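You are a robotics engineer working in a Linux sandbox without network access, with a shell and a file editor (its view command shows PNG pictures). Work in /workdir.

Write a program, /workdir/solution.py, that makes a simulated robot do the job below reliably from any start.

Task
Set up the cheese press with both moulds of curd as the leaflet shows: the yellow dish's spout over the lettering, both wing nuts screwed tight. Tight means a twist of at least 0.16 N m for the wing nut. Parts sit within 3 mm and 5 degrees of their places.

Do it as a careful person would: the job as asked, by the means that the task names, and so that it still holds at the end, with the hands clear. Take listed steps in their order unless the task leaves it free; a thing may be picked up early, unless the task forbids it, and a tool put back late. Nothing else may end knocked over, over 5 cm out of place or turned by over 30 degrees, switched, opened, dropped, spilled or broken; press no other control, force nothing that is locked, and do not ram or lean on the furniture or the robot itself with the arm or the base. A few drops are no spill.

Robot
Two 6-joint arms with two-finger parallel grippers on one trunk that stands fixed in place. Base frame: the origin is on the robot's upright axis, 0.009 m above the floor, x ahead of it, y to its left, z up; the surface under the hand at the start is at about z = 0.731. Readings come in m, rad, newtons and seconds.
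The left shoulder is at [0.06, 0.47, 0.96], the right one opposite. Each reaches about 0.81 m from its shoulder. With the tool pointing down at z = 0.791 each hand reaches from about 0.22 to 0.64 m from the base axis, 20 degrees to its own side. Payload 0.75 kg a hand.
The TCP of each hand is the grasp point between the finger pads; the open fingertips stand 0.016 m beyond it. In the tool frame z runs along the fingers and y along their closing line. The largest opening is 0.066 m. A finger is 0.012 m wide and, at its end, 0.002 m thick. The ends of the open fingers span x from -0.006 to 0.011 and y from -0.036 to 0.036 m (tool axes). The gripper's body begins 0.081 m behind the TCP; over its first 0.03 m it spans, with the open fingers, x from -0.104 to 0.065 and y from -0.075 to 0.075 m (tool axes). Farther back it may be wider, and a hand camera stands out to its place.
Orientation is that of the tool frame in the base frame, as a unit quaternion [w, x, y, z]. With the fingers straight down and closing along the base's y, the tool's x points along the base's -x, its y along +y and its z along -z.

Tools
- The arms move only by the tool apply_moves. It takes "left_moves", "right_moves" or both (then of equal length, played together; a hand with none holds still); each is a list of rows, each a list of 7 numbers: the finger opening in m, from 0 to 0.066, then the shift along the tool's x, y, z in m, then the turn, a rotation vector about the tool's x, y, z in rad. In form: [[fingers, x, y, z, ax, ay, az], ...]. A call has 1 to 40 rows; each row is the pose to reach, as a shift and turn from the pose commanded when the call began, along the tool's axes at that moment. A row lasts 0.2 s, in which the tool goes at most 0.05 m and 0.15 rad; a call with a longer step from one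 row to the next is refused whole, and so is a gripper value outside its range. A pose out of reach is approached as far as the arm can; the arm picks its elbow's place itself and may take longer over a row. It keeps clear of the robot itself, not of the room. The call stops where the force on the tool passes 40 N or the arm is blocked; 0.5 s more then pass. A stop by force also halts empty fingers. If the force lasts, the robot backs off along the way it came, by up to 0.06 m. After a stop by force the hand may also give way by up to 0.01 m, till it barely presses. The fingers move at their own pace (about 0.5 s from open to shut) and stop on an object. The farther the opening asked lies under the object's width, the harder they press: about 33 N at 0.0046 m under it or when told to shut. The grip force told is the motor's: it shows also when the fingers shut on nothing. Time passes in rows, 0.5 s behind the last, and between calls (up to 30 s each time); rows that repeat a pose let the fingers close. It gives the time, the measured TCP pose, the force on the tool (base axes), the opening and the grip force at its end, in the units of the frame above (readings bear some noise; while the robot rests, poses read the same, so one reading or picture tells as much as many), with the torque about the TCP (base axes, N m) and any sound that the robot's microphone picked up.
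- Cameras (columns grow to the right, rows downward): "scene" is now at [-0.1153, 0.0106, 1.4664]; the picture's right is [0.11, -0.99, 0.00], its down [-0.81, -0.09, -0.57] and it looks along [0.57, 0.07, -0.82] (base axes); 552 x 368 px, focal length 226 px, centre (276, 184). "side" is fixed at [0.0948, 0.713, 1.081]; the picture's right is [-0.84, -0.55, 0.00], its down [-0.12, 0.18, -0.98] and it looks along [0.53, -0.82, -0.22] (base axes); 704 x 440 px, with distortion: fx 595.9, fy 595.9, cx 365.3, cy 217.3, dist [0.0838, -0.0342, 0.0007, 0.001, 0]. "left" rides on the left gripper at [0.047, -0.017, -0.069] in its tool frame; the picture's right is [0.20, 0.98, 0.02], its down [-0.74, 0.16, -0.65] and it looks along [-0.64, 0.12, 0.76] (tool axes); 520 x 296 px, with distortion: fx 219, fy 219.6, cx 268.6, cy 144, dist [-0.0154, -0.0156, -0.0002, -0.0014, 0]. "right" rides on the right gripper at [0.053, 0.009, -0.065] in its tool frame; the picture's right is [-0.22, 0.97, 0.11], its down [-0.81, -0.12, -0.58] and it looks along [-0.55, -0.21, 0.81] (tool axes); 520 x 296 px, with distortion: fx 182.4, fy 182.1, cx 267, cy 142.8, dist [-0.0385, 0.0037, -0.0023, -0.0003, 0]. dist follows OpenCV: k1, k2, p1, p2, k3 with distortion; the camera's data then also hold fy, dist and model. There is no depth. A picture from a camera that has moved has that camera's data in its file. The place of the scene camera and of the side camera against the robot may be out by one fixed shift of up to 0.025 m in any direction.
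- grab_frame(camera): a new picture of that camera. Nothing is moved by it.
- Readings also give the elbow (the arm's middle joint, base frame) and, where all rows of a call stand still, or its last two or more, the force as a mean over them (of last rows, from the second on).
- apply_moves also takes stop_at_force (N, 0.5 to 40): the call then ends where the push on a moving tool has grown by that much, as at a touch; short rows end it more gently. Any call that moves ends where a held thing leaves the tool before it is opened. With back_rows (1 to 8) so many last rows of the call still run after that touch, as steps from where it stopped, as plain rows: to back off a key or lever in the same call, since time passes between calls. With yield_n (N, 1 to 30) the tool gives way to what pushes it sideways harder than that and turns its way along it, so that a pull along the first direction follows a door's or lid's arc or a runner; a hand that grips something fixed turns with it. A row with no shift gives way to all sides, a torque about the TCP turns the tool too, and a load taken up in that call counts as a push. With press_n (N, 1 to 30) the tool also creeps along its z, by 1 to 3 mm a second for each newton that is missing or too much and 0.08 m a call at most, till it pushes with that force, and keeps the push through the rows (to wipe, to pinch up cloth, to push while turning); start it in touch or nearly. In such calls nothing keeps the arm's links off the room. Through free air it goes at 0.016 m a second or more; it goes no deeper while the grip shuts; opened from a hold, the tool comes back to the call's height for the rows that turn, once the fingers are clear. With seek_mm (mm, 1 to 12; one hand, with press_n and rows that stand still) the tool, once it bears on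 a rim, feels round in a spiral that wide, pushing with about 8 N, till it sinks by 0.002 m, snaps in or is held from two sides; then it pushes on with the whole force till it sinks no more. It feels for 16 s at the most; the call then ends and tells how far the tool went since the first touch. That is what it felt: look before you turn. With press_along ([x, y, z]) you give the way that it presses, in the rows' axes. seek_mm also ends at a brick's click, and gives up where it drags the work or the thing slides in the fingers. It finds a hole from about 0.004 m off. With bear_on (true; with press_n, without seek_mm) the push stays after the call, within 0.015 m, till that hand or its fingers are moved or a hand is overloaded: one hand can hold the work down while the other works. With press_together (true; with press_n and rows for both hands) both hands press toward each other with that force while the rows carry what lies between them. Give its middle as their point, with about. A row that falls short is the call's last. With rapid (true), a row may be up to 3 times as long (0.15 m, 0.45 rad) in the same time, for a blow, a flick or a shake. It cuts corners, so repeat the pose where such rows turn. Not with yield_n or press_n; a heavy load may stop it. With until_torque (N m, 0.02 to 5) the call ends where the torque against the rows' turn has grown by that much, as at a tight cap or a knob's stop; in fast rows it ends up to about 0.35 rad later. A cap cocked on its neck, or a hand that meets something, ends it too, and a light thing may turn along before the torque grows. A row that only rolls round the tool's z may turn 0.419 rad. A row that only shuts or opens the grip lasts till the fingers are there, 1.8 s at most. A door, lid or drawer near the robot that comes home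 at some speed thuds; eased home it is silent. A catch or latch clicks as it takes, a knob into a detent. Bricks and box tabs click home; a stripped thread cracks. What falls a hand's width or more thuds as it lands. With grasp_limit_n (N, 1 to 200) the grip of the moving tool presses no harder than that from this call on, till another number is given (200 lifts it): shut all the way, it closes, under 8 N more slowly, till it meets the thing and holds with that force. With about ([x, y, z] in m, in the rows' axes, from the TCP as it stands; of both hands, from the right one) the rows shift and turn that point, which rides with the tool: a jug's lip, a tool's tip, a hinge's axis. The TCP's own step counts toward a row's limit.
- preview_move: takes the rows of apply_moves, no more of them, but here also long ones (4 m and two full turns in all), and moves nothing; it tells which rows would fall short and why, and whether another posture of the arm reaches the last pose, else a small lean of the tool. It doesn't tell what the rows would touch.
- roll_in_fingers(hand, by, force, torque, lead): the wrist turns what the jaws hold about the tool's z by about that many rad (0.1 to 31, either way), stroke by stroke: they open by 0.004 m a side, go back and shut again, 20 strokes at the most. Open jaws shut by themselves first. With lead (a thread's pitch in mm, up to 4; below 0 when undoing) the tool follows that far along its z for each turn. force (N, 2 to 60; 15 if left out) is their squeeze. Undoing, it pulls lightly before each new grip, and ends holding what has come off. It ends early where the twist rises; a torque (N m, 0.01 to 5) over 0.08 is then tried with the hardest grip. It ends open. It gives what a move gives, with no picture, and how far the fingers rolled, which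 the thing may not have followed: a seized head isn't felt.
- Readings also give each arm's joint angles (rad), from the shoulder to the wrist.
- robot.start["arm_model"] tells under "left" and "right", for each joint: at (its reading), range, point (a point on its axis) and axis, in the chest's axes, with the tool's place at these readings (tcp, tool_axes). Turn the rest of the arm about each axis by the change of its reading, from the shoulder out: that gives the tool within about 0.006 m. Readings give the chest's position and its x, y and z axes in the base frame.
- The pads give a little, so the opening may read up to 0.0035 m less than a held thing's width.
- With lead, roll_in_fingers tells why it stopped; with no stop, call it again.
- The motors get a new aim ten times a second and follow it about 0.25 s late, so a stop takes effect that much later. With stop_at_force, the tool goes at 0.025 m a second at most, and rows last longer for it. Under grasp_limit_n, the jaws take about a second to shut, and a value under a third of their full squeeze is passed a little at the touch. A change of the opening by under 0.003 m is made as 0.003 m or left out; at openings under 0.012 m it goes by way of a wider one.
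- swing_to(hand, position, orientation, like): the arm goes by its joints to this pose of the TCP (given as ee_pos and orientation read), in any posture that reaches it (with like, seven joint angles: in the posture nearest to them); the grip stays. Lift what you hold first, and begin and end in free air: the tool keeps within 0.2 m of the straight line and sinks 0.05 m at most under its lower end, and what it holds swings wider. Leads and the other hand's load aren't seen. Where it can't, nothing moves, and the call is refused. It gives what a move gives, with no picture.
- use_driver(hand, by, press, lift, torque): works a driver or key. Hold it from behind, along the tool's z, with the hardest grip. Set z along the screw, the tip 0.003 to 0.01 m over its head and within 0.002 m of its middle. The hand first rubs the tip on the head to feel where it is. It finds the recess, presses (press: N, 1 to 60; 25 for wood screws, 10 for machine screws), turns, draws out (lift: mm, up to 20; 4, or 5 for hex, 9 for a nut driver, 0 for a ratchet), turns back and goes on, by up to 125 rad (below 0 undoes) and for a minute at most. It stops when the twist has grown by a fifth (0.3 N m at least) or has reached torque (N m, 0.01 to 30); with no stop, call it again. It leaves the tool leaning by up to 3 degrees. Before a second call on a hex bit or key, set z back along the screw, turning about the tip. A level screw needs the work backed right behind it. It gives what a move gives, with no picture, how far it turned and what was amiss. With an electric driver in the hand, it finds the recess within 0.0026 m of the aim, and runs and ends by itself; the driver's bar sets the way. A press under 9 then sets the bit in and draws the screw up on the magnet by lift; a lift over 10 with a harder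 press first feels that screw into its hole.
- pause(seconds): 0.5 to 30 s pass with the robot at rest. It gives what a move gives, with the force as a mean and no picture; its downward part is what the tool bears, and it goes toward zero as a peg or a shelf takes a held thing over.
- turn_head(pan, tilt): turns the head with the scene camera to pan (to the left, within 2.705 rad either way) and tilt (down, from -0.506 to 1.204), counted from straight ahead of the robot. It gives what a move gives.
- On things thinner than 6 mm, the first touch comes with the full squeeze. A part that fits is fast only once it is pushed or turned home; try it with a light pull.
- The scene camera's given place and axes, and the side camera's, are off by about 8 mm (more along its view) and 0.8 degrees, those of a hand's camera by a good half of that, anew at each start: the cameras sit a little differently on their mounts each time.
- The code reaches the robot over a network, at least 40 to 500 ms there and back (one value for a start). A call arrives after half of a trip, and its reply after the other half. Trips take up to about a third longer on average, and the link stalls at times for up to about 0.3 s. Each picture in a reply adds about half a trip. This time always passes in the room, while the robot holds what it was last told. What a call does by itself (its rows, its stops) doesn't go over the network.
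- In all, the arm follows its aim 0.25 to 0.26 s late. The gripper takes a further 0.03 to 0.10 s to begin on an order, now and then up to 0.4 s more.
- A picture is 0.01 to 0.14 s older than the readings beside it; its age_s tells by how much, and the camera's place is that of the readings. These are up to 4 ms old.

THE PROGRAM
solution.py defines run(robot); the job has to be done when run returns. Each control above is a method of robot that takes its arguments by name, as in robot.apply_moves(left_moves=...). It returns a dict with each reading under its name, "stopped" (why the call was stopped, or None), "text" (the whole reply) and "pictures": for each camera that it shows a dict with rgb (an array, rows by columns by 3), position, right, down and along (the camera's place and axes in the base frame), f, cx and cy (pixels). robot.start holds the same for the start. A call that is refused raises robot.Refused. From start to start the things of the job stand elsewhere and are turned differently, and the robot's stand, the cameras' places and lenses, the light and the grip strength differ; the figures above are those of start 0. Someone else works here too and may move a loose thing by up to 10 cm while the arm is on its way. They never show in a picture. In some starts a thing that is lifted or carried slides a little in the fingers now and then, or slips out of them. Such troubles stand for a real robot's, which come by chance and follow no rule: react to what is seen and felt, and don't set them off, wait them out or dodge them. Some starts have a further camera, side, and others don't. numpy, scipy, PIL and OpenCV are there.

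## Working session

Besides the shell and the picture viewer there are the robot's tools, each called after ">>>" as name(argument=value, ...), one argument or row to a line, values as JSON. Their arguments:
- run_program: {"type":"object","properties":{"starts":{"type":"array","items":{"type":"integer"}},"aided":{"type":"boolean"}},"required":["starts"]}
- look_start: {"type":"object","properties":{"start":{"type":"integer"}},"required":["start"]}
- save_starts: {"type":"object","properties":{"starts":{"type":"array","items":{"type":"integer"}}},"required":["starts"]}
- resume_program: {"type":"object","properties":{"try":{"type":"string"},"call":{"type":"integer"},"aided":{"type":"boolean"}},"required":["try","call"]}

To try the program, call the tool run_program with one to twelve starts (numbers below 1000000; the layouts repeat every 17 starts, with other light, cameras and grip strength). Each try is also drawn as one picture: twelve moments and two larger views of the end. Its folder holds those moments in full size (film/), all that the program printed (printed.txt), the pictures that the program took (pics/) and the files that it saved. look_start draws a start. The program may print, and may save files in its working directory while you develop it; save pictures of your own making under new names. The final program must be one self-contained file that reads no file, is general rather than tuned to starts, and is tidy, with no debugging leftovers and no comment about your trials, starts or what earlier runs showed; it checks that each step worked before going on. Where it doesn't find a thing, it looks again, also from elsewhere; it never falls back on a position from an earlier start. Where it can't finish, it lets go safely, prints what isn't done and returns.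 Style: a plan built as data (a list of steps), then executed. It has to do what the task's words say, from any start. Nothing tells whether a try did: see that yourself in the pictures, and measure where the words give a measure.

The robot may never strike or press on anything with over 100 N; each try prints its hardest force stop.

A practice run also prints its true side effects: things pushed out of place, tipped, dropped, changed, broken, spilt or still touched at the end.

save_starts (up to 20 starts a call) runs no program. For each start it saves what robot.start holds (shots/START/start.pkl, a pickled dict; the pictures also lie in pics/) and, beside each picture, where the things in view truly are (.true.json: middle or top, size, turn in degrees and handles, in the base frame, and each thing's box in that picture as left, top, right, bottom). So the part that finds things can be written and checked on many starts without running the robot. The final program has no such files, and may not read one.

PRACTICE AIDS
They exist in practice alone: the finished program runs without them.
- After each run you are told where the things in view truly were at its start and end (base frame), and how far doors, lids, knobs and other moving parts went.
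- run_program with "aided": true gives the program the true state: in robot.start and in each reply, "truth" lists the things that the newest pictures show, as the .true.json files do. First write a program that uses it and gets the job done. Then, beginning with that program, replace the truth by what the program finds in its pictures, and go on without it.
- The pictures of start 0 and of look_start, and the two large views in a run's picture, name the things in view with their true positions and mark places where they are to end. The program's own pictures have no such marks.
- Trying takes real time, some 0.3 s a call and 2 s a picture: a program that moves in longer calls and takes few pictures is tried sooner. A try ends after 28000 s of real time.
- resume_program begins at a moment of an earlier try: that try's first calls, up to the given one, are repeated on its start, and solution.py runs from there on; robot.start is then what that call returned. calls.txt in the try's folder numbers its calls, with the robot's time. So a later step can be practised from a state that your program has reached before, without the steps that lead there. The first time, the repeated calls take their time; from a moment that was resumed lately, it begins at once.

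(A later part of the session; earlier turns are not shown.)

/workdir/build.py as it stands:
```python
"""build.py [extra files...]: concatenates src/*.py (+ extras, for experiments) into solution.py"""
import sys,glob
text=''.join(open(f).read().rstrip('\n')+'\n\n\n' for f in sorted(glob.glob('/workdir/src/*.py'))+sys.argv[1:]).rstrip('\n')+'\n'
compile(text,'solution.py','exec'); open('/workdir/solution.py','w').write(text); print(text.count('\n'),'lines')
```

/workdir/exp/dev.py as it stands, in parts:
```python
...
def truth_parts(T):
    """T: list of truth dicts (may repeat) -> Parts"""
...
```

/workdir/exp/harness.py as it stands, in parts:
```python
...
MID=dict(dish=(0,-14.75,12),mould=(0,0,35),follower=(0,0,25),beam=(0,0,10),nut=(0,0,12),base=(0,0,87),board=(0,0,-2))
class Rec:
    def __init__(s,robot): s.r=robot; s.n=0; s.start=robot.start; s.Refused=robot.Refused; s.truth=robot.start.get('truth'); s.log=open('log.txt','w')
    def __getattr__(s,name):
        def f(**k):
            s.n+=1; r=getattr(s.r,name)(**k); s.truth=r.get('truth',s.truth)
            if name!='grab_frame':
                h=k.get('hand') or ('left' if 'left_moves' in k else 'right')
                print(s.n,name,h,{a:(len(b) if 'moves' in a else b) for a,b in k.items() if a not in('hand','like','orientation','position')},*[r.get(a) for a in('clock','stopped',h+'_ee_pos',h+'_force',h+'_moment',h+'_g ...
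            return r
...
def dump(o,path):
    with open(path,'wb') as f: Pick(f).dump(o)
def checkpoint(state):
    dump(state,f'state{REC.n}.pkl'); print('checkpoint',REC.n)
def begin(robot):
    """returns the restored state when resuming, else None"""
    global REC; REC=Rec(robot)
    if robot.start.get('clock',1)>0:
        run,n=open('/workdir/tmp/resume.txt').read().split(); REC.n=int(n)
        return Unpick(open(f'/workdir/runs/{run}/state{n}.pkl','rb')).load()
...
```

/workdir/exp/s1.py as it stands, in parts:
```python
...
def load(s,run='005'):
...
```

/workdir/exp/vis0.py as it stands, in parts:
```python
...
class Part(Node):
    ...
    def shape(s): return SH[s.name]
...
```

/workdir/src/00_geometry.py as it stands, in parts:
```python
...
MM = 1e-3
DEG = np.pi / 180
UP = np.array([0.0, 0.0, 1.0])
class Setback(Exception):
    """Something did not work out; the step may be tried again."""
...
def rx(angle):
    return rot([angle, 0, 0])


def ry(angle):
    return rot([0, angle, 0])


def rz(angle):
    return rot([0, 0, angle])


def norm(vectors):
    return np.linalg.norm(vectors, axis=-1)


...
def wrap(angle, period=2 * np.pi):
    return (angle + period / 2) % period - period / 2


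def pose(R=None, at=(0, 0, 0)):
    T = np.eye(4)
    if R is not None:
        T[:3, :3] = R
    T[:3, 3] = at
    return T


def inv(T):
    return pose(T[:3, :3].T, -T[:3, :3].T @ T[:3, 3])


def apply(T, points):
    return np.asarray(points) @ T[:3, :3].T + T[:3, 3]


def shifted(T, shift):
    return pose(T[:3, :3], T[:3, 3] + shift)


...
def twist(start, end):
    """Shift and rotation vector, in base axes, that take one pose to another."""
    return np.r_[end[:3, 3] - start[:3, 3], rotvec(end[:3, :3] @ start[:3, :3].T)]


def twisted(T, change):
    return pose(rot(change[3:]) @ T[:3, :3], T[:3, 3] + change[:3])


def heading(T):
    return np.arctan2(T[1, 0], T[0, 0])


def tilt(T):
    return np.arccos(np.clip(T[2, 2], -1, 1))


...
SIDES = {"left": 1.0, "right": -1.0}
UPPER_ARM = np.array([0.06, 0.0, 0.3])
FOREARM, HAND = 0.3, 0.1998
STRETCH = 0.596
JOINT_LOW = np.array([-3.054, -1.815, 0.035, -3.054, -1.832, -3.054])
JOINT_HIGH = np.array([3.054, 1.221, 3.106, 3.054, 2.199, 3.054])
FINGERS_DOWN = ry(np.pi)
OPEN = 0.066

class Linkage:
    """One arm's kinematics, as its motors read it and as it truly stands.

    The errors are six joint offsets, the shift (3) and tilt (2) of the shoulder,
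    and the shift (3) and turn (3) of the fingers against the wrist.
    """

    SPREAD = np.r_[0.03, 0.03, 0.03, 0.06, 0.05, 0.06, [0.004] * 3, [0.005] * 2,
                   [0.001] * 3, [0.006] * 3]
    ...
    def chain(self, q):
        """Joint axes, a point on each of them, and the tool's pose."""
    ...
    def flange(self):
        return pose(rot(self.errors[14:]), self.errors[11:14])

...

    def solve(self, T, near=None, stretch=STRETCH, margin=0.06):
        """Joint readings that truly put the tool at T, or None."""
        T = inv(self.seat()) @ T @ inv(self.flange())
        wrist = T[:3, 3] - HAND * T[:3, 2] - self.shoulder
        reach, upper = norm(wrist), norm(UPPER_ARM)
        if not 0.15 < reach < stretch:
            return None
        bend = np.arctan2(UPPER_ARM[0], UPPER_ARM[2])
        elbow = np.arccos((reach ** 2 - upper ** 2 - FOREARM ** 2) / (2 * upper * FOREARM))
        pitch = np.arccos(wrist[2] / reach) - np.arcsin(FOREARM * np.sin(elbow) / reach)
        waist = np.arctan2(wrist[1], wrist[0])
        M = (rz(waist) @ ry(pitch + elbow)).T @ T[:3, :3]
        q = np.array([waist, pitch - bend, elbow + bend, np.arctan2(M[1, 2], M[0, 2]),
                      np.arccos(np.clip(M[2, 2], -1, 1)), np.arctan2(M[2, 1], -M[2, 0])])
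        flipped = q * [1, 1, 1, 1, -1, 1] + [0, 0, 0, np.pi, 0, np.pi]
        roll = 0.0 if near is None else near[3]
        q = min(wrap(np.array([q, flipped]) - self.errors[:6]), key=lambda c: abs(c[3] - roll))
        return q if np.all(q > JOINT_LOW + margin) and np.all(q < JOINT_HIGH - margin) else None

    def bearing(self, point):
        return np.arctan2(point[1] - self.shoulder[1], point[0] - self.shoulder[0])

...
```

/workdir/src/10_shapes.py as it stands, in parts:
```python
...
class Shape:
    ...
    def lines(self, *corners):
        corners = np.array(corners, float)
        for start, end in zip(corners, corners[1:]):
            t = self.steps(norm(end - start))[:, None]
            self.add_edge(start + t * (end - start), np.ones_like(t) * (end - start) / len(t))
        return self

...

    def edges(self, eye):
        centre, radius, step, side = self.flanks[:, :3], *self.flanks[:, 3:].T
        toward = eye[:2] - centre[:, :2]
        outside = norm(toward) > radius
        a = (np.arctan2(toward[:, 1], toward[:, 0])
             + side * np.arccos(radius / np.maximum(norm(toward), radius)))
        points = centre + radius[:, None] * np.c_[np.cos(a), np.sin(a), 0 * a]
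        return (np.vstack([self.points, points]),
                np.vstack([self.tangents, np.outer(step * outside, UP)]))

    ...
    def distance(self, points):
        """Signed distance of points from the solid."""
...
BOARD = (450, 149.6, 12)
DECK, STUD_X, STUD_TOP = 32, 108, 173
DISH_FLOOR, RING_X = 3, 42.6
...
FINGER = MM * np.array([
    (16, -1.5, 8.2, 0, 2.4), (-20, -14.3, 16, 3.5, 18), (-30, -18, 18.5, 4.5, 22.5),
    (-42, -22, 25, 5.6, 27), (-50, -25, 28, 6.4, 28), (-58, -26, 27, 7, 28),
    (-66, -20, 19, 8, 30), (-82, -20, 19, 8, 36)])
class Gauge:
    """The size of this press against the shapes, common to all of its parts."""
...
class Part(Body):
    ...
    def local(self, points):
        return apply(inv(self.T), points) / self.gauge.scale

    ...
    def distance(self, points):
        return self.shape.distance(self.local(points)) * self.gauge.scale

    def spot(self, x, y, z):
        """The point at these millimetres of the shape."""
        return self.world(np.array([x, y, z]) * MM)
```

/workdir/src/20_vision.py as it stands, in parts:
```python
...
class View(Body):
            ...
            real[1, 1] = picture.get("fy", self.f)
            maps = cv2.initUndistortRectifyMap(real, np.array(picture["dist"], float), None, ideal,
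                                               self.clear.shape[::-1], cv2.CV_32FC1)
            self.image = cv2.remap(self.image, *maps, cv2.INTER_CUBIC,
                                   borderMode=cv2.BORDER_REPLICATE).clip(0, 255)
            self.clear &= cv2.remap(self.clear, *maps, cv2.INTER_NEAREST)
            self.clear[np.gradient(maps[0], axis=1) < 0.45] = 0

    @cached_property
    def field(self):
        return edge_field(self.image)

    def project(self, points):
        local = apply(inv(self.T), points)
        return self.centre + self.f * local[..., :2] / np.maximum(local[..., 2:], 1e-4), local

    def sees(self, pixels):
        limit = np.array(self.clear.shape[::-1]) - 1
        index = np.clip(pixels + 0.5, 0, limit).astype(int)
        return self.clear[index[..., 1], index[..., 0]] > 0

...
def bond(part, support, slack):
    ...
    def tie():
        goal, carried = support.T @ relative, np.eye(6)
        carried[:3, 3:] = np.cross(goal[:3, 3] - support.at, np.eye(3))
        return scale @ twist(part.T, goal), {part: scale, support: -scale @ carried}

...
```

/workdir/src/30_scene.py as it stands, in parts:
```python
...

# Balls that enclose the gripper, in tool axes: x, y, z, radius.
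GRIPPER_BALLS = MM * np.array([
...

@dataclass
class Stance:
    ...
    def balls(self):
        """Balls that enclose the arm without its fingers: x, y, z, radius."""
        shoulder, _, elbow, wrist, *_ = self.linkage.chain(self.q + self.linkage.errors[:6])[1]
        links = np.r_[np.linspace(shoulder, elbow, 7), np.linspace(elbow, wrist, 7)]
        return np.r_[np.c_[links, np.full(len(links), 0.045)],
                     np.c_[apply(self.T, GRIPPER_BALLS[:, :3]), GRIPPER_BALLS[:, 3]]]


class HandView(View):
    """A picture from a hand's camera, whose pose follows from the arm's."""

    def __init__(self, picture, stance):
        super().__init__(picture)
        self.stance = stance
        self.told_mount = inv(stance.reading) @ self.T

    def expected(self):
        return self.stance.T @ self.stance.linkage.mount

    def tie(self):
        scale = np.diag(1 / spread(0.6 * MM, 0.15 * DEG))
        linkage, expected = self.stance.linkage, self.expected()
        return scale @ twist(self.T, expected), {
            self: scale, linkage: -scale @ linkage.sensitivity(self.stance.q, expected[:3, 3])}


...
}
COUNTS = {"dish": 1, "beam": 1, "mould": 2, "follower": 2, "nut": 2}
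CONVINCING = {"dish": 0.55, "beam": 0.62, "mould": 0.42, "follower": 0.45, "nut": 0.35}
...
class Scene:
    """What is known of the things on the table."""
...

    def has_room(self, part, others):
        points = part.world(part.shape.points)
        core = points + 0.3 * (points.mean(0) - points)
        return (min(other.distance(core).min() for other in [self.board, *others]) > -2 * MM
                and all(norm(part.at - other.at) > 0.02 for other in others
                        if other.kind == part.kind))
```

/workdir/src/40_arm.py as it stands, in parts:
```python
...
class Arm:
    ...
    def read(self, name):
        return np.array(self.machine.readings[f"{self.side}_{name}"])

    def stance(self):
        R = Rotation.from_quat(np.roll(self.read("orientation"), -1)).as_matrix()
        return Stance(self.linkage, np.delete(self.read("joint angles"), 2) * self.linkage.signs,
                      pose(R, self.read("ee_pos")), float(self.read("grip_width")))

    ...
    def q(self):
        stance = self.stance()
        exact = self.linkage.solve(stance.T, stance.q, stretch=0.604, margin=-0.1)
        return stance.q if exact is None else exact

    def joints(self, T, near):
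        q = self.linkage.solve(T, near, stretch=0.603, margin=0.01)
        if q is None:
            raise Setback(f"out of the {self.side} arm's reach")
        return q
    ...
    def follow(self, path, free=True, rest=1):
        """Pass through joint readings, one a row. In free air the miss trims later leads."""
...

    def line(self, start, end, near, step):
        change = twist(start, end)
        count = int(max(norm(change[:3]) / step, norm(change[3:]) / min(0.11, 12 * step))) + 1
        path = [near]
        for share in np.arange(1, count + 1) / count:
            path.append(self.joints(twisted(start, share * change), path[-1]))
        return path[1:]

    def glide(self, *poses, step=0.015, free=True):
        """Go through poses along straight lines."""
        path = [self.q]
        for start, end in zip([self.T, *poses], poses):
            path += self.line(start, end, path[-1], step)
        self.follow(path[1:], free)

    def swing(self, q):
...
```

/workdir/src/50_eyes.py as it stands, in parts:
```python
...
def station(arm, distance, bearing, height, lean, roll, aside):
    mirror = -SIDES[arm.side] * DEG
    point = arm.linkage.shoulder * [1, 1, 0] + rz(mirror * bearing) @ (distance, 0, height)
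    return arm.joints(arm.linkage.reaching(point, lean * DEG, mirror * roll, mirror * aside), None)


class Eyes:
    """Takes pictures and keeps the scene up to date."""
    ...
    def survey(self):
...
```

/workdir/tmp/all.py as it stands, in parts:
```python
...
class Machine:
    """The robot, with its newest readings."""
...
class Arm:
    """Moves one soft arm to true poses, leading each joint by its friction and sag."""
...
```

```bash
cd /workdir
python - <<'E'
s=open('src/00_geometry.py').read()
i=s.index('    def solve(self, T'); j=s.index('    def bearing(')
s=s[:i]+'''    def solve(self, T):
        """Joint readings that truly put the tool at each pose; NaN where none reach it."""
        T = inv(self.seat()) @ T @ inv(self.flange())
        x, y, z = (T[..., :3, 3] - HAND * T[..., :3, 2] - self.shoulder).T
        reach, upper = np.sqrt(x * x + y * y + z * z), norm(UPPER_ARM)
        cosine = (reach ** 2 - upper ** 2 - FOREARM ** 2) / (2 * upper * FOREARM)
        elbow = np.arccos(np.where(np.abs(cosine) < 1, cosine, np.nan))
        pitch = np.arccos(z / reach) - np.arcsin(FOREARM * np.sin(elbow) / reach)
        waist, bend = np.arctan2(y, x), np.arctan2(UPPER_ARM[0], UPPER_ARM[2])
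        ahead, left, up = (T[..., row, :3].T for row in range(3))
        ahead, left = (np.cos(waist) * ahead + np.sin(waist) * left,
                       np.cos(waist) * left - np.sin(waist) * ahead)
        ahead, up = (np.cos(pitch + elbow) * ahead - np.sin(pitch + elbow) * up,
                     np.cos(pitch + elbow) * up + np.sin(pitch + elbow) * ahead)
        q = [waist, pitch - bend, elbow + bend, np.arctan2(left[2], ahead[2]),
             np.arccos(np.clip(up[2], -1, 1)), np.arctan2(up[1], -up[0])]
        return np.array(q).T - self.errors[:6]

'''+s[j:]
s=s.replace("STRETCH = 0.596\n","")
s=s.replace("JOINT_LOW = np.array([-3.054, -1.815, 0.035, -3.054, -1.832, -3.054])\nJOINT_HIGH = np.array([3.054, 1.221, 3.106, 3.054, 2.199, 3.054])",
"JOINT_LOW = np.array([-2.0, -1.0, 0.36, -2.4, 0.2, -3.0])\nJOINT_HIGH = np.array([2.0, 1.2, 2.8, 2.4, 2.17, 3.0])")
s=s.replace('''class Linkage:''','''def leeway(q):
    """How far joint readings stay from the limits of their use; negative if beyond."""
    return np.nan_to_num(np.minimum(q - JOINT_LOW, JOINT_HIGH - q).min(-1), nan=-1)


class Linkage:''')
open('src/00_geometry.py','w').write(s)
s=open('src/40_arm.py').read()
s=s.replace('''        exact = self.linkage.solve(stance.T, stance.q, stretch=0.604, margin=-0.1)
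        return stance.q if exact is None else exact

    def joints(self, T, near):
        q = self.linkage.solve(T, near, stretch=0.603, margin=0.01)
        if q is None:
''','''        exact = self.linkage.solve(stance.T)
        return exact if np.abs(exact - stance.q).max() < 0.05 else stance.q

    def joints(self, T):
        q = self.linkage.solve(T)
        if np.min(leeway(q)) < 0:
''')
s=s.replace('''    def line(self, start, end, near, step):
        change = twist(start, end)
        count = int(max(norm(change[:3]) / step, norm(change[3:]) / min(0.11, 12 * step))) + 1
        path = [near]
        for share in np.arange(1, count + 1) / count:
            path.append(self.joints(twisted(start, share * change), path[-1]))
        return path[1:]

    def glide(self, *poses, step=0.015, free=True):
        """Go through poses along straight lines."""
        path = [self.q]
        for start, end in zip([self.T, *poses], poses):
            path += self.line(start, end, path[-1], step)
        self.follow(path[1:], free)
''','''    def glide(self, end, step=0.015, free=True):
        """Go to a pose along a straight line."""
        start = self.T
        change = twist(start, end)
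        count = int(max(norm(change[:3]) / step, norm(change[3:]) / min(0.11, 12 * step))) + 1
        line = [twisted(start, change * (index + 1) / count) for index in range(count)]
        self.follow(self.joints(np.array(line)), free)
''')
open('src/40_arm.py','w').write(s)
s=open('src/50_eyes.py').read()
s=s.replace("mirror * aside), None)","mirror * aside))")
open('src/50_eyes.py','w').write(s)
s=open('src/30_scene.py').read()
i=s.index('# Balls that enclose the gripper'); j=s.index('@dataclass')
s=s[:i]+'''def finger_balls():
    """Points all over one finger, with a radius that grows away from its tip."""
    balls = []
    for z in np.array([16, 12, 8, 3, -2, -8, -14, -20, -28, -36, -45, -55, -65, -76]) * MM:
        low, high, inner, outer = (np.interp(-z, -FINGER[:, 0], column) for column in FINGER.T[1:])
        balls += [(x, y, z, 0.03 * (16 * MM - z))
                  for x in np.linspace(low, high, int((high - low) / 0.012) + 3)
                  for y in (inner, outer)]
    return np.array(balls)


# Balls that make up the gripper, in tool axes: x, y, z, radius.
FINGER_BALLS = finger_balls()
GRIPPER_BALLS = MM * np.array([
    *product((-20, 20), (-54, -27, 0, 27, 54), [-102], [24]), (60, 8, -88, 27), (60, -8, -88, 27),
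    (-50, 0, -112, 33), (-76, 0, -116, 37), (0, 0, -145, 45), (0, 0, -175, 42)])
PAD = np.array([3.3, 0, 13]) * MM


def hand_balls(width):
    finger = FINGER_BALLS + (0, width / 2, 0, 0)
    return np.r_[finger, finger * (1, -1, 1, 1), GRIPPER_BALLS]


def carried(T, balls):
    return np.c_[apply(T, balls[:, :3]), balls[:, 3]]


def link_balls(linkage, q):
    shoulder, _, elbow, wrist, *_ = linkage.chain(q + linkage.errors[:6])[1]
    return np.insert(np.r_[np.linspace(shoulder, elbow, 6), np.linspace(elbow, wrist, 9)], 3, 0.042, 1)


'''+s[j:]
i=s.index('        shoulder, _, elbow, wrist, *_ = self.linkage'); j=s.index('class HandView')
s=s[:i]+'''        return np.r_[link_balls(self.linkage, self.q), carried(self.T, GRIPPER_BALLS)]


'''+s[j:]
s=s.replace('''    def has_room(''','''    def gaps(self, balls, skip=None, reach=0.03):
        """How far each ball stays from the things on the table, up to reach."""
        gaps = np.full(len(balls), reach)
        for thing in [self.leaflet, *self.parts]:
            near = norm(balls[:, :3] - thing.at) - balls[:, 3] < thing.shape.radius + reach
            if thing is not skip and near.any():
                gaps[near] = np.minimum(gaps[near], thing.distance(balls[near, :3]) - balls[near, 3])
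        return gaps

    def heights(self, balls):
        """How far each ball stays from the table, the board and the robot's platform."""
        points = balls[:, :3]
        table = points[:, 2] - self.board.spot(0, 0, -BOARD[2])[2]
        platform = np.maximum(points[:, 0] - PLATFORM[0], points[:, 2] - PLATFORM[1])
        return np.min([table, self.board.distance(points), platform], 0) - balls[:, 3]

    def has_room(''')
s=s.replace('''COUNTS = {''','''PLATFORM = (0.21, 0.845)    # front edge and top of the robot's own platform
COUNTS = {''')
open('src/30_scene.py','w').write(s)
s=open('src/10_shapes.py').read()
s=s.replace('''    def edges(self, eye):''','''    @cached_property
    def radius(self):
        return norm(self.points).max()

    def edges(self, eye):''')
open('src/10_shapes.py','w').write(s)
s=open('src/20_vision.py').read()
s=s.replace("goal, carried = support.T","goal, riding = support.T").replace("carried[:3, 3:]","riding[:3, 3:]").replace("-scale @ carried","-scale @ riding")
open('src/20_vision.py','w').write(s)
E
cat > src/45_planning.py <<'E'
# ------------------------------------------------------------------- planning

# Where the pads may pinch each kind: x, y, z, turn of the tool, width, and a cost.
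PINCHES = {
    "dish": [(x, y, 11, turn + flip, 3, cost) for flip in (0, 180) for x, y, turn, cost in [
        (0, 41, 0, 0), (-30, 41, 0, 1), (30, 41, 0, 1), (-30, -41, 0, 1), (30, -41, 0, 1),
        (-83.5, 0, 90, 2), (83.5, 0, 90, 2)]],
    "mould": [(0, 0, 53, 0, 58, 0)],
    "follower": [(0, 0, 33, 0, 25, 0)],
    "beam": [(x, 0, 9, 0, 32, abs(x) / 12) for x in (0, -20, 20, -40, 40)],
    "nut": [(0, 0, 5.5, 0, 19, 0), (0, 0, 15, 90, 50, 1)],
}
SYMMETRIES = {kind: np.array([pose(rz(angle * DEG)) for angle in range(0, 360, step)])
              for kind, step in dict(dish=360, mould=10, follower=10, beam=180, nut=180).items()}
HOVER = 0.04
NEVER = 1e3


@dataclass(eq=False)
class Grasp:
    """A way to hold a part: the tool's pose in the part's axes."""

    T: np.ndarray
    width: float
    cost: float

    @property
    def opening(self):
        return min(OPEN, self.width + 0.014)


def grasps(part):
    found = []
    cants = (0, -10, 10, -19, 19, -27, 27) if part.kind == "beam" else (0,)
    for (*point, turn, width, cost), lean, cant in product(PINCHES[part.kind], range(-60, 61, 10),
                                                           cants):
        R = rz(turn * DEG) @ rx(cant * DEG) @ ry(lean * DEG) @ FINGERS_DOWN
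        at = np.array(point) * MM * part.gauge.scale - R @ PAD
        lowest = apply(pose(R, at), hand_balls(width * MM)[:, :3])[:, 2].min()
        found.append(Grasp(pose(R, at + UP * max(0, 2.2 * MM - lowest)),
                           width * MM * part.gauge.scale, cost + (cant / 14) ** 2))
    return found


def strain(linkage, tools):
    """How awkward tool poses are for an arm, which must also reach a little above them."""
    raised = tools + pose(None, HOVER * UP) - np.eye(4)
    room = np.minimum(leeway(linkage.solve(tools)), leeway(linkage.solve(raised)))
    lean = np.arccos(np.clip(-tools[..., 2, 2], -1, 1))
    return np.where(room > 0.12, (lean / 0.7) ** 2 + (np.maximum(0.4 - room, 0) / 0.22) ** 2, NEVER)


@dataclass
class Transfer:
    """One arm takes a part with the tool at a pose and sets it down at another."""

    arm: Arm
    grasp: Grasp
    tool: np.ndarray
    goal: np.ndarray
    cost: float


class Planner:
    """Chooses grasps, resting places and routes that the arms can manage."""

    def __init__(self, scene, arms):
        self.scene, self.arms = scene, arms

    def crowding(self, arm, tool, grasp, part):
        """A cost that grows as the open hand, on its way down, comes near other things."""
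        hand = carried(tool, hand_balls(grasp.opening))
        if self.scene.heights(hand).min() < 0:
            return NEVER
        balls = np.r_[hand, hand + (0, 0, HOVER / 2, 0), hand + (0, 0, HOVER, 0),
                      link_balls(arm.linkage, arm.linkage.solve(tool))]
        gap = self.scene.gaps(balls, part, 0.014).min()
        return ((0.014 - gap) / 0.007) ** 2 + 10 * (gap < 2 * MM) if gap > -2 * MM else NEVER

    def hold(self, arm, grasp, part, poses):
        """The easiest way to have a grasp on the part at one of these poses: cost and tool."""
        tools = (np.array(poses)[:, None] @ SYMMETRIES[part.kind] @ grasp.T).reshape(-1, 4, 4)
        strains = strain(arm.linkage, tools)
        best = NEVER, None
        for index in np.argsort(strains):
            if strains[index] >= best[0]:
                break
            cost = strains[index] + self.crowding(arm, tools[index], grasp, part)
            if cost < best[0]:
                best = cost, tools[index]
        return best

    def holds(self, ways, part, poses):
        found = {way: self.hold(*way, part, poses) for way in ways}
        return {way: hold for way, hold in found.items() if hold[0] < NEVER}

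    def transfer(self, part, goals):
        """The next move of a part: to one of its goals, or to a place for a better grasp."""
        ways = list(product(self.arms, grasps(part)))
        picks, places = self.holds(ways, part, [part.T]), self.holds(ways, part, goals)
        options = [Transfer(arm, grasp, tool, places[arm, grasp][1] @ inv(grasp.T),
                            grasp.cost + cost + places[arm, grasp][0])
                   for (arm, grasp), (cost, tool) in picks.items() if (arm, grasp) in places]
        if picks and places and min((option.cost for option in options), default=NEVER) > 5:
            options += self.relays(part, picks, places)
        if not options:
            raise Setback(f"no arm can get at the {part.kind}")
        return min(options, key=lambda option: option.cost)

    def resting_places(self, part):
        """Free, level places in front of the robot at which the part can stand."""
        scene, places = self.scene, []
        foot = part.shape.points[::3] * scene.gauge.scale * (1, 1, 0)
        angles = np.arange(0, 360 / len(SYMMETRIES[part.kind]), 20) * DEG
        front = scene.board.spot(0, -BOARD[1], 0)[0] - 0.13
        for x, y, angle in product(np.arange(max(front, 0.29), 0.6, 0.025),
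                                   np.arange(-0.4, 0.41, 0.04), angles):
            T = pose(rz(angle), (x, y, 0))
            floor = scene.floor(apply(T, foot))
            T[2, 3] = floor.max()
            if np.ptp(floor) < 3 * MM:
                balls = np.insert(apply(T, foot + 0.015 * UP), 3, 0, axis=1)
                if scene.gaps(balls, part).min() > 0.02 and balls[:, 0].min() > PLATFORM[0] + 0.04:
                    places.append(T)
        return np.array(places).reshape(-1, 4, 4)

    def relays(self, part, picks, places):
        spots = self.resting_places(part)

        def ranked(holds):
            ways = sorted(holds, key=lambda way: way[1].cost + holds[way][0])[:40]
            return ways, np.array([
                grasp.cost + holds[arm, grasp][0]
                + strain(arm.linkage, spots[:, None] @ SYMMETRIES[part.kind] @ grasp.T).min(1)
                for arm, grasp in ways])

        def easiest(holds, ways, costs, spot):
            tried = [(way, *self.hold(*way, part, [spot]))
                     for way in (ways[index] for index in np.argsort(costs)[:3])]
            return min(((way[1].cost + holds[way][0] + cost, way, tool) for way, cost, tool in tried),
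                       key=lambda entry: entry[0])

        (takers, taking), (setters, setting) = ranked(picks), ranked(places)
        for index in np.argsort(taking.min(0) + setting.min(0))[:25]:
            first, way, tool = easiest(picks, takers, taking[:, index], spots[index])
            second = easiest(places, setters, setting[:, index], spots[index])[0]
            if first + second < NEVER:
                yield Transfer(*way, picks[way][1], tool @ inv(way[1].T), first + second + 3)
E
cat > exp/p1.py <<'E'
from dev import *
import json
class FakeArm:
    def __init__(s,h): s.side=h; s.linkage=Linkage(h)
def world(s):
    T=[t for f in glob.glob(f'/workdir/shots/{s}/pics/*.true.json') for t in json.load(open(f))['things']]
    P=truth_parts(T); g=lambda k:[p for p in P if p.kind==k]
    W=Scene(g('board')[0],g('base')[0]); W.parts=[p for p in P if p.kind!='board']
    W.board.T[2,3]=W.base.at[2]
    for p in W.parts: p.T[2,3]=W.base.at[2]
    W.leaflet=Part('leaflet',W.board.T@pose(rx(60*DEG),(0,.245,.12)),Gauge(1)); return W
def seat(W,kind,side):
    x,z={'dish':(0,DECK),'mould':(RING_X,DECK+3),'follower':(RING_X,DECK+51),'beam':(0,STUD_TOP),'nut':(STUD_X,STUD_TOP-7)}[kind]
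    return [pose(W.base.T[:3,:3]@rz(a*DEG),W.base.spot(side*x,0,z)) for a in (range(0,180,15) if kind=='nut' else [0])]
if __name__=='__main__':
  for s in map(int,sys.argv[1:]) if sys.argv[1:] else range(17):
    W=world(s); P=Planner(W,[FakeArm(h) for h in SIDES]); out=''; t0=time.time()
    for kind in('dish','mould','follower','beam','nut'):
        for side,p in zip((-1,1),sorted([p for p in W.parts if p.kind==kind],key=lambda p:-p.at[1])):
            G=seat(W,kind,side); out+=f' | {kind[:2]}'
            for leg in range(3):
                try: t=P.transfer(p,G)
                except Setback as e: out+=' NONE'; break
                out+=f' {t.arm.side[0]}{180-tilt(t.tool)/DEG:.0f}:{t.cost:.1f}'; p.T=t.goal
                if norm(p.at-G[0][:3,3])<.001: break
            p.T=G[0] if kind!='beam' else shifted(G[0],-.04*UP)
    print(s,round(time.time()-t0),out)
E
cd exp && python p1.py
```

```text
0 4  | di l0:6.4 r0:2.4 | mo l20:4.3 r20:0.5 | mo r10:0.2 | fo l40:7.5 r20:1.6 | fo r0:0.9 | be NONE | nu r30:2.6 | nu r10:0.4
1 3  | di l40:20.3 | mo r10:0.3 | mo r0:0.0 | fo l30:3.4 | fo r0:0.7 | be r20:2.4 | nu r30:2.1 | nu r20:1.0
2 4  | di l10:6.2 r10:2.9 | mo NONE | mo r0:0.0 | fo r10:1.2 | fo r0:0.8 | be r27:4.2 | nu r10:0.2 | nu r10:0.2
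3 4  | di l0:3.4 | mo l20:0.7 | mo r40:2.5 | fo l10:1.1 | fo r20:1.7 | be l40:21.3 | nu r30:6.0 l0:0.1 | nu r20:0.9
4 6  | di l10:5.1 r10:1.9 | mo r10:0.1 | mo r0:0.0 | fo l20:4.7 r0:1.1 | fo l40:6.5 r0:0.8 | be r27:6.0 | nu r20:1.3 | nu r0:0.1
5 4  | di l10:5.4 r10:2.3 | mo l20:4.2 r20:0.5 | mo r0:0.0 | fo l40:4.0 | fo r0:0.8 | be NONE | nu r30:3.4 | nu r0:0.1
6 4  | di l10:5.7 r10:2.5 | mo r20:0.5 | mo r0:0.2 | fo l40:3.9 | fo r30:3.2 | be NONE | nu r30:2.9 | nu r0:0.1
7 3  | di l10:4.5 | mo l30:1.2 | mo r40:2.4 | fo l20:1.7 | fo r20:1.7 | be NONE | nu r50:5.7 | nu r20:1.7
8 4  | di l10:5.2 r0:2.0 | mo r20:0.5 | mo r0:0.2 | fo l30:2.8 | fo l50:5.9 | be NONE | nu r0:5.1 l30:1.2 | nu r0:0.2
9 5  | di l0:11.1 l50:8.1 | mo l40:3.4 | mo l0:3.3 r0:0.3 | fo r20:1.6 | fo r0:0.9 | be NONE | nu r30:3.4 | nu r10:0.3
10 3  | di l10:3.1 | mo r30:1.9 | mo r40:2.3 | fo l10:1.0 | fo l20:2.2 | be l30:7.5 | nu r50:5.3 | nu r10:0.4
11 5  | di l10:5.4 r10:1.3 | mo l40:6.3 r10:0.1 | mo r0:0.0 | fo l30:6.0 r0:0.8 | fo r0:0.8 | be r22:4.3 | nu r30:1.4 | nu r0:0.1Traceback (most recent call last):
  File "/workdir/exp/p1.py", line 17, in <module>
    W=world(s); P=Planner(W,[FakeArm(h) for h in SIDES]); out=''; t0=time.time()
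  File "/workdir/exp/p1.py", line 8, in world
    W=Scene(g('board')[0],g('base')[0]); W.parts=[p for p in P if p.kind!='board']
            ~~~~~~~~~~^^^
IndexError: list index out of range
```

```bash
cd /workdir && python - <<'E'
s=open('exp/p1.py').read()
s=s.replace("    P=truth_parts(T);","""    import re
    for f in glob.glob(f'/workdir/runs/00[35]_start{s}/data.pkl'): T+=[t for x in pickle.load(open(f,'rb'))['shots'][:17] for t in x['truth'] if t['name']=='press parts board']
    P=truth_parts(T)
    if not any(p.kind=='board' for p in P):
        b=[p for p in P if p.kind=='base'][0]; b.gauge.scale=b.t['size'][0]/.26; P.append(Part('board',b.T@pose(None,(0,.04*b.gauge.scale,0)),b.gauge))
   """)
open('exp/p1.py','w').write(s)
E
cat > exp/p2.py <<'E'
from p1 import *
for s in range(17):
    W=world(s); P=Planner(W,[FakeArm(h) for h in SIDES]); p=[p for p in W.parts if p.kind=='beam']
    if not p: continue
    p=p[0]; ways=list(product(P.arms,grasps(p)))
    b=lambda H:min([round(c+w[1].cost,1) for w,(c,t) in H.items()],default=None)
    free=b(P.holds(ways,p,[p.T]))
    for kind in('dish','mould','follower'):
        for side,q in zip((-1,1),[p for p in W.parts if p.kind==kind]): q.T=seat(W,kind,side)[0]
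    print(s,'base',W.base.at[:2]*100,round(heading(W.base.T)/DEG),'beam',p.at[:2]*100,round(wrap(heading(p.T)+np.pi/2,np.pi)/DEG),W.base.local(p.at)[:2]*100,'reach',round(min(g.cost+strain(a.linkage,p.T@SYMMETRIES['beam']@g.T).min() for a,g in ways),1),'early',free,'late',b(P.holds(ways,p,[p.T])),'place',b(P.holds(ways,p,seat(W,'beam',0))))
E
cd exp && python p2.py; python p1.py 12 13 14 15 16
```

```text
0 base [ 55.9 -15.5] -90 beam [ 69.6 -25.7] 14 [10.56 14.19] reach 5.8 early None late None place 0.3
1 base [48.1 -8.4] -90 beam [ 59.9 -16.7] -14 [ 8.41 11.96] reach 1.2 early 2.1 late 2.1 place 0.1
2 base [ 49.3 -21. ] -97 beam [ 65.8 -17.2] -8 [-6.1  16.79] reach 3.8 early 3.8 late 3.8 place 0.0
3 base [48.3  2.3] -84 beam [61.1  2.5] 20 [ 1.2  13.45] reach 4.6 early 19.1 late 20.3 place 0.6
4 base [ 50.1 -14.6] -95 beam [ 64.8 -14.1] 2 [-1.91 15.64] reach 5.4 early 5.5 late 5.5 place 0.0
5 base [50.9 -9.8] -90 beam [63.4 -7.8] 4 [-2.11 13.16] reach 6.2 early None late None place 0.2
6 base [51.2 -8.5] -90 beam [65.8 -9.9] -3 [ 1.49 15.51] reach 7.8 early None late None place 0.3
7 base [50.8  0.7] -91 beam [63.2  1.1] -5 [-0.64 12.92] reach 1000.0 early None late None place 1.0
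8 base [50.6 -7.4] -91 beam [64.4 -3.5] -10 [-4.15 13.78] reach 9.2 early None late None place 0.5
9 base [49.7 -6.2] -86 beam [66.  -6.4] 6 [ 1.37 16.69] reach 1000.0 early None late None place 0.4
10 base [48.4  2.9] -83 beam [60.8  5.5] 23 [-1.1 13. ] reach 2.7 early 6.9 late 6.9 place 0.5
11 base [ 49.5 -15.9] -94 beam [ 63.7 -16.7] -5 [-0.2  14.95] reach 3.1 early 3.1 late 4.0 place 0.0
12 base [48.  -5.4] -90 beam [61.7 -7.6] 9 [ 2.21 13.75] reach 5.8 early None late None place 0.2
13 base [ 50.7 -13.4] -92 beam [ 61.9 -12.2] 0 [-1.6  11.23] reach 3.2 early 18.5 late None place 0.1
14 base [ 48.8 -15.8] -89 beam [ 63.5 -13.4] 3 [-2.16 14.84] reach 4.2 early None late None place 0.0
15 base [49.8  0.2] -91 beam [ 65.2 -16.9] 4 [16.92 15.78] reach 5.2 early None late None place 1.0
16 base [49.9 -7.3] -87 beam [ 63.  -15.1] -15 [ 8.72 13.04] reach 2.1 early 3.7 late 3.7 place 0.3
12 4  | di l40:9.8 | mo l40:2.3 | mo l40:4.4 | fo r20:1.5 | fo r0:0.7 | be NONE | nu r20:5.5 l20:0.5 | nu r0:0.0
13 3  | di r30:4.3 | mo r10:0.1 | mo r0:0.0 | fo l20:4.5 r10:1.0 | fo l40:6.5 r0:0.7 | be NONE | nu r30:2.1 | nu r0:0.1
14 5  | di l10:12.1 r50:8.9 | mo l0:3.0 r0:0.0 | mo r0:0.0 | fo l30:5.5 r0:0.7 | fo r10:1.0 | be NONE | nu r20:0.9 | nu r0:0.0
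15 2  | di l10:3.5 | mo l30:1.2 | mo r40:2.2 | fo l30:3.0 | fo r20:1.5 | be NONE | nu r50:3.3 | nu r10:0.8
16 5  | di l0:11.1 l50:8.1 | mo r20:0.5 | mo r0:0.2 | fo l30:2.7 | fo l10:3.9 r0:0.8 | be r22:4.0 | nu r30:2.6 | nu r0:0.0
```

```bash
cd /workdir && cat > exp/p2.py <<'E'
from p1 import *
for s in range(17):
    W=world(s); P=Planner(W,[FakeArm(h) for h in SIDES]); p=[p for p in W.parts if p.kind=='beam'][0]
    for kind in('dish','mould','follower'):
        for side,q in zip((-1,1),[p for p in W.parts if p.kind==kind]): q.T=seat(W,kind,side)[0]
    out=''
    for x in(0,25,50,70,90,118):
        PINCHES['beam']=[(k*x,0,9,0,32,0) for k in(-1,1)]
        H=P.holds(list(product(P.arms,grasps(p))),p,[p.T])
        if not H: out+=f' | {x}:   ---       '; continue
        w=min(H,key=lambda w:H[w][0]+w[1].cost); c,T=H[w]
        out+=f' | {x}: {w[0].side[0]} c{abs(np.arcsin(T[2,1]))/DEG:2.0f} l{180-tilt(T)/DEG:2.0f} {c+w[1].cost:4.1f}'
    print(s,out)
E
cd exp && python p2.py
```

```text
0  | 0:   ---        | 25:   ---        | 50:   ---        | 70:   ---        | 90:   ---        | 118:   ---       
1  | 0: r c 0 l20  2.1 | 25: r c 0 l30  2.3 | 50: r c10 l31  2.2 | 70: r c 0 l20  0.6 | 90: r c 0 l10  0.2 | 118: r c 0 l10  0.1
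2  | 0: r c19 l27  3.8 | 25: r c19 l27  3.2 | 50: r c10 l22  2.4 | 70: r c10 l22  1.9 | 90: r c10 l22  1.6 | 118: r c10 l22  1.3
3  | 0:   ---        | 25:   ---        | 50: l c 0 l40 15.3 | 70: l c10 l41  4.0 | 90: l c10 l31  4.2 | 118: l c10 l31  4.6
4  | 0:   ---        | 25: r c19 l27  3.8 | 50: r c19 l27  3.4 | 70: r c19 l27  3.1 | 90: r c19 l21  2.9 | 118: r c10 l22  2.4
5  | 0:   ---        | 25:   ---        | 50: r c19 l35  5.4 | 70: r c19 l35  4.1 | 90: r c19 l27  3.3 | 118: r c19 l21  3.0
6  | 0:   ---        | 25:   ---        | 50:   ---        | 70: r c19 l27  3.8 | 90: r c19 l27  3.4 | 118: r c19 l27  3.0
7  | 0:   ---        | 25:   ---        | 50:   ---        | 70:   ---        | 90:   ---        | 118: r c19 l35 16.7
8  | 0:   ---        | 25:   ---        | 50:   ---        | 70:   ---        | 90: r c10 l31 15.9 | 118: r c10 l22  5.0
9  | 0:   ---        | 25:   ---        | 50:   ---        | 70:   ---        | 90:   ---        | 118:   ---       
10  | 0:   ---        | 25: l c 0 l40 15.2 | 50: l c10 l41  4.0 | 70: l c10 l31  3.8 | 90: l c10 l22  4.6 | 118: l c19 l27  6.6
11  | 0: r c19 l27  4.4 | 25: r c10 l22  2.2 | 50: r c10 l22  1.8 | 70: r c10 l22  1.5 | 90: r c10 l22  1.3 | 118: r c10 l14  1.1
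12  | 0:   ---        | 25:   ---        | 50:   ---        | 70:   ---        | 90:   ---        | 118:   ---       
13  | 0:   ---        | 25:   ---        | 50: r c10 l31 15.9 | 70: r c10 l22 14.9 | 90: r c10 l14  3.4 | 118: r c 0 l20  2.1
14  | 0:   ---        | 25:   ---        | 50:   ---        | 70:   ---        | 90: r c10 l22  2.4 | 118: r c10 l14  2.0
15  | 0:   ---        | 25:   ---        | 50:   ---        | 70:   ---        | 90:   ---        | 118:   ---       
16  | 0: r c10 l22  3.7 | 25: r c 0 l30  3.5 | 50: r c 0 l30  1.8 | 70: r c 0 l30  1.1 | 90: r c 0 l20  0.8 | 118: r c 0 l20  0.5
```

```bash
cd /workdir && df -h . | tail -1; du -sh runs; ls runs/011_start2/pics | head -5; free -g | head -2; python - <<'E'
s=open('exp/harness.py').read()
s=s.replace("s.log=open('log.txt','w')","s.log=open('log.txt','w'); s.tape=open('tape.pkl','wb'); s.keep(s.start)\n    def keep(s,r): pickle.dump((s.n,dict(r,pictures={c:{k:v for k,v in p.items() if k!='rgb'} for c,p in (r.get('pictures') or {}).items()})),s.tape); s.tape.flush()")
s=s.replace("s.truth=r.get('truth',s.truth)\n","s.truth=r.get('truth',s.truth); s.keep(r)\n")
open('exp/harness.py','w').write(s)
E
cat > exp/e5.py <<'E'
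def run(robot):
    begin(robot); m=Machine(REC); eyes=Eyes(m,[Arm(m,h) for h in SIDES]); eyes.survey(); checkpoint(eyes)
    print([(p.kind,(p.spot(*MID[p.kind])*1e3).round().tolist()) for p in eyes.scene.parts])
E
python build.py exp/harness.py exp/e5.py
```

```text
/dev/vda        252G  2.2G   79G   3% /
362M	runs
000_left.json
000_left.png
000_right.json
000_right.png
000_scene.json
               total        used        free      shared  buff/cache   available
Mem:               3           0           3           0           0           3
1313 lines
```

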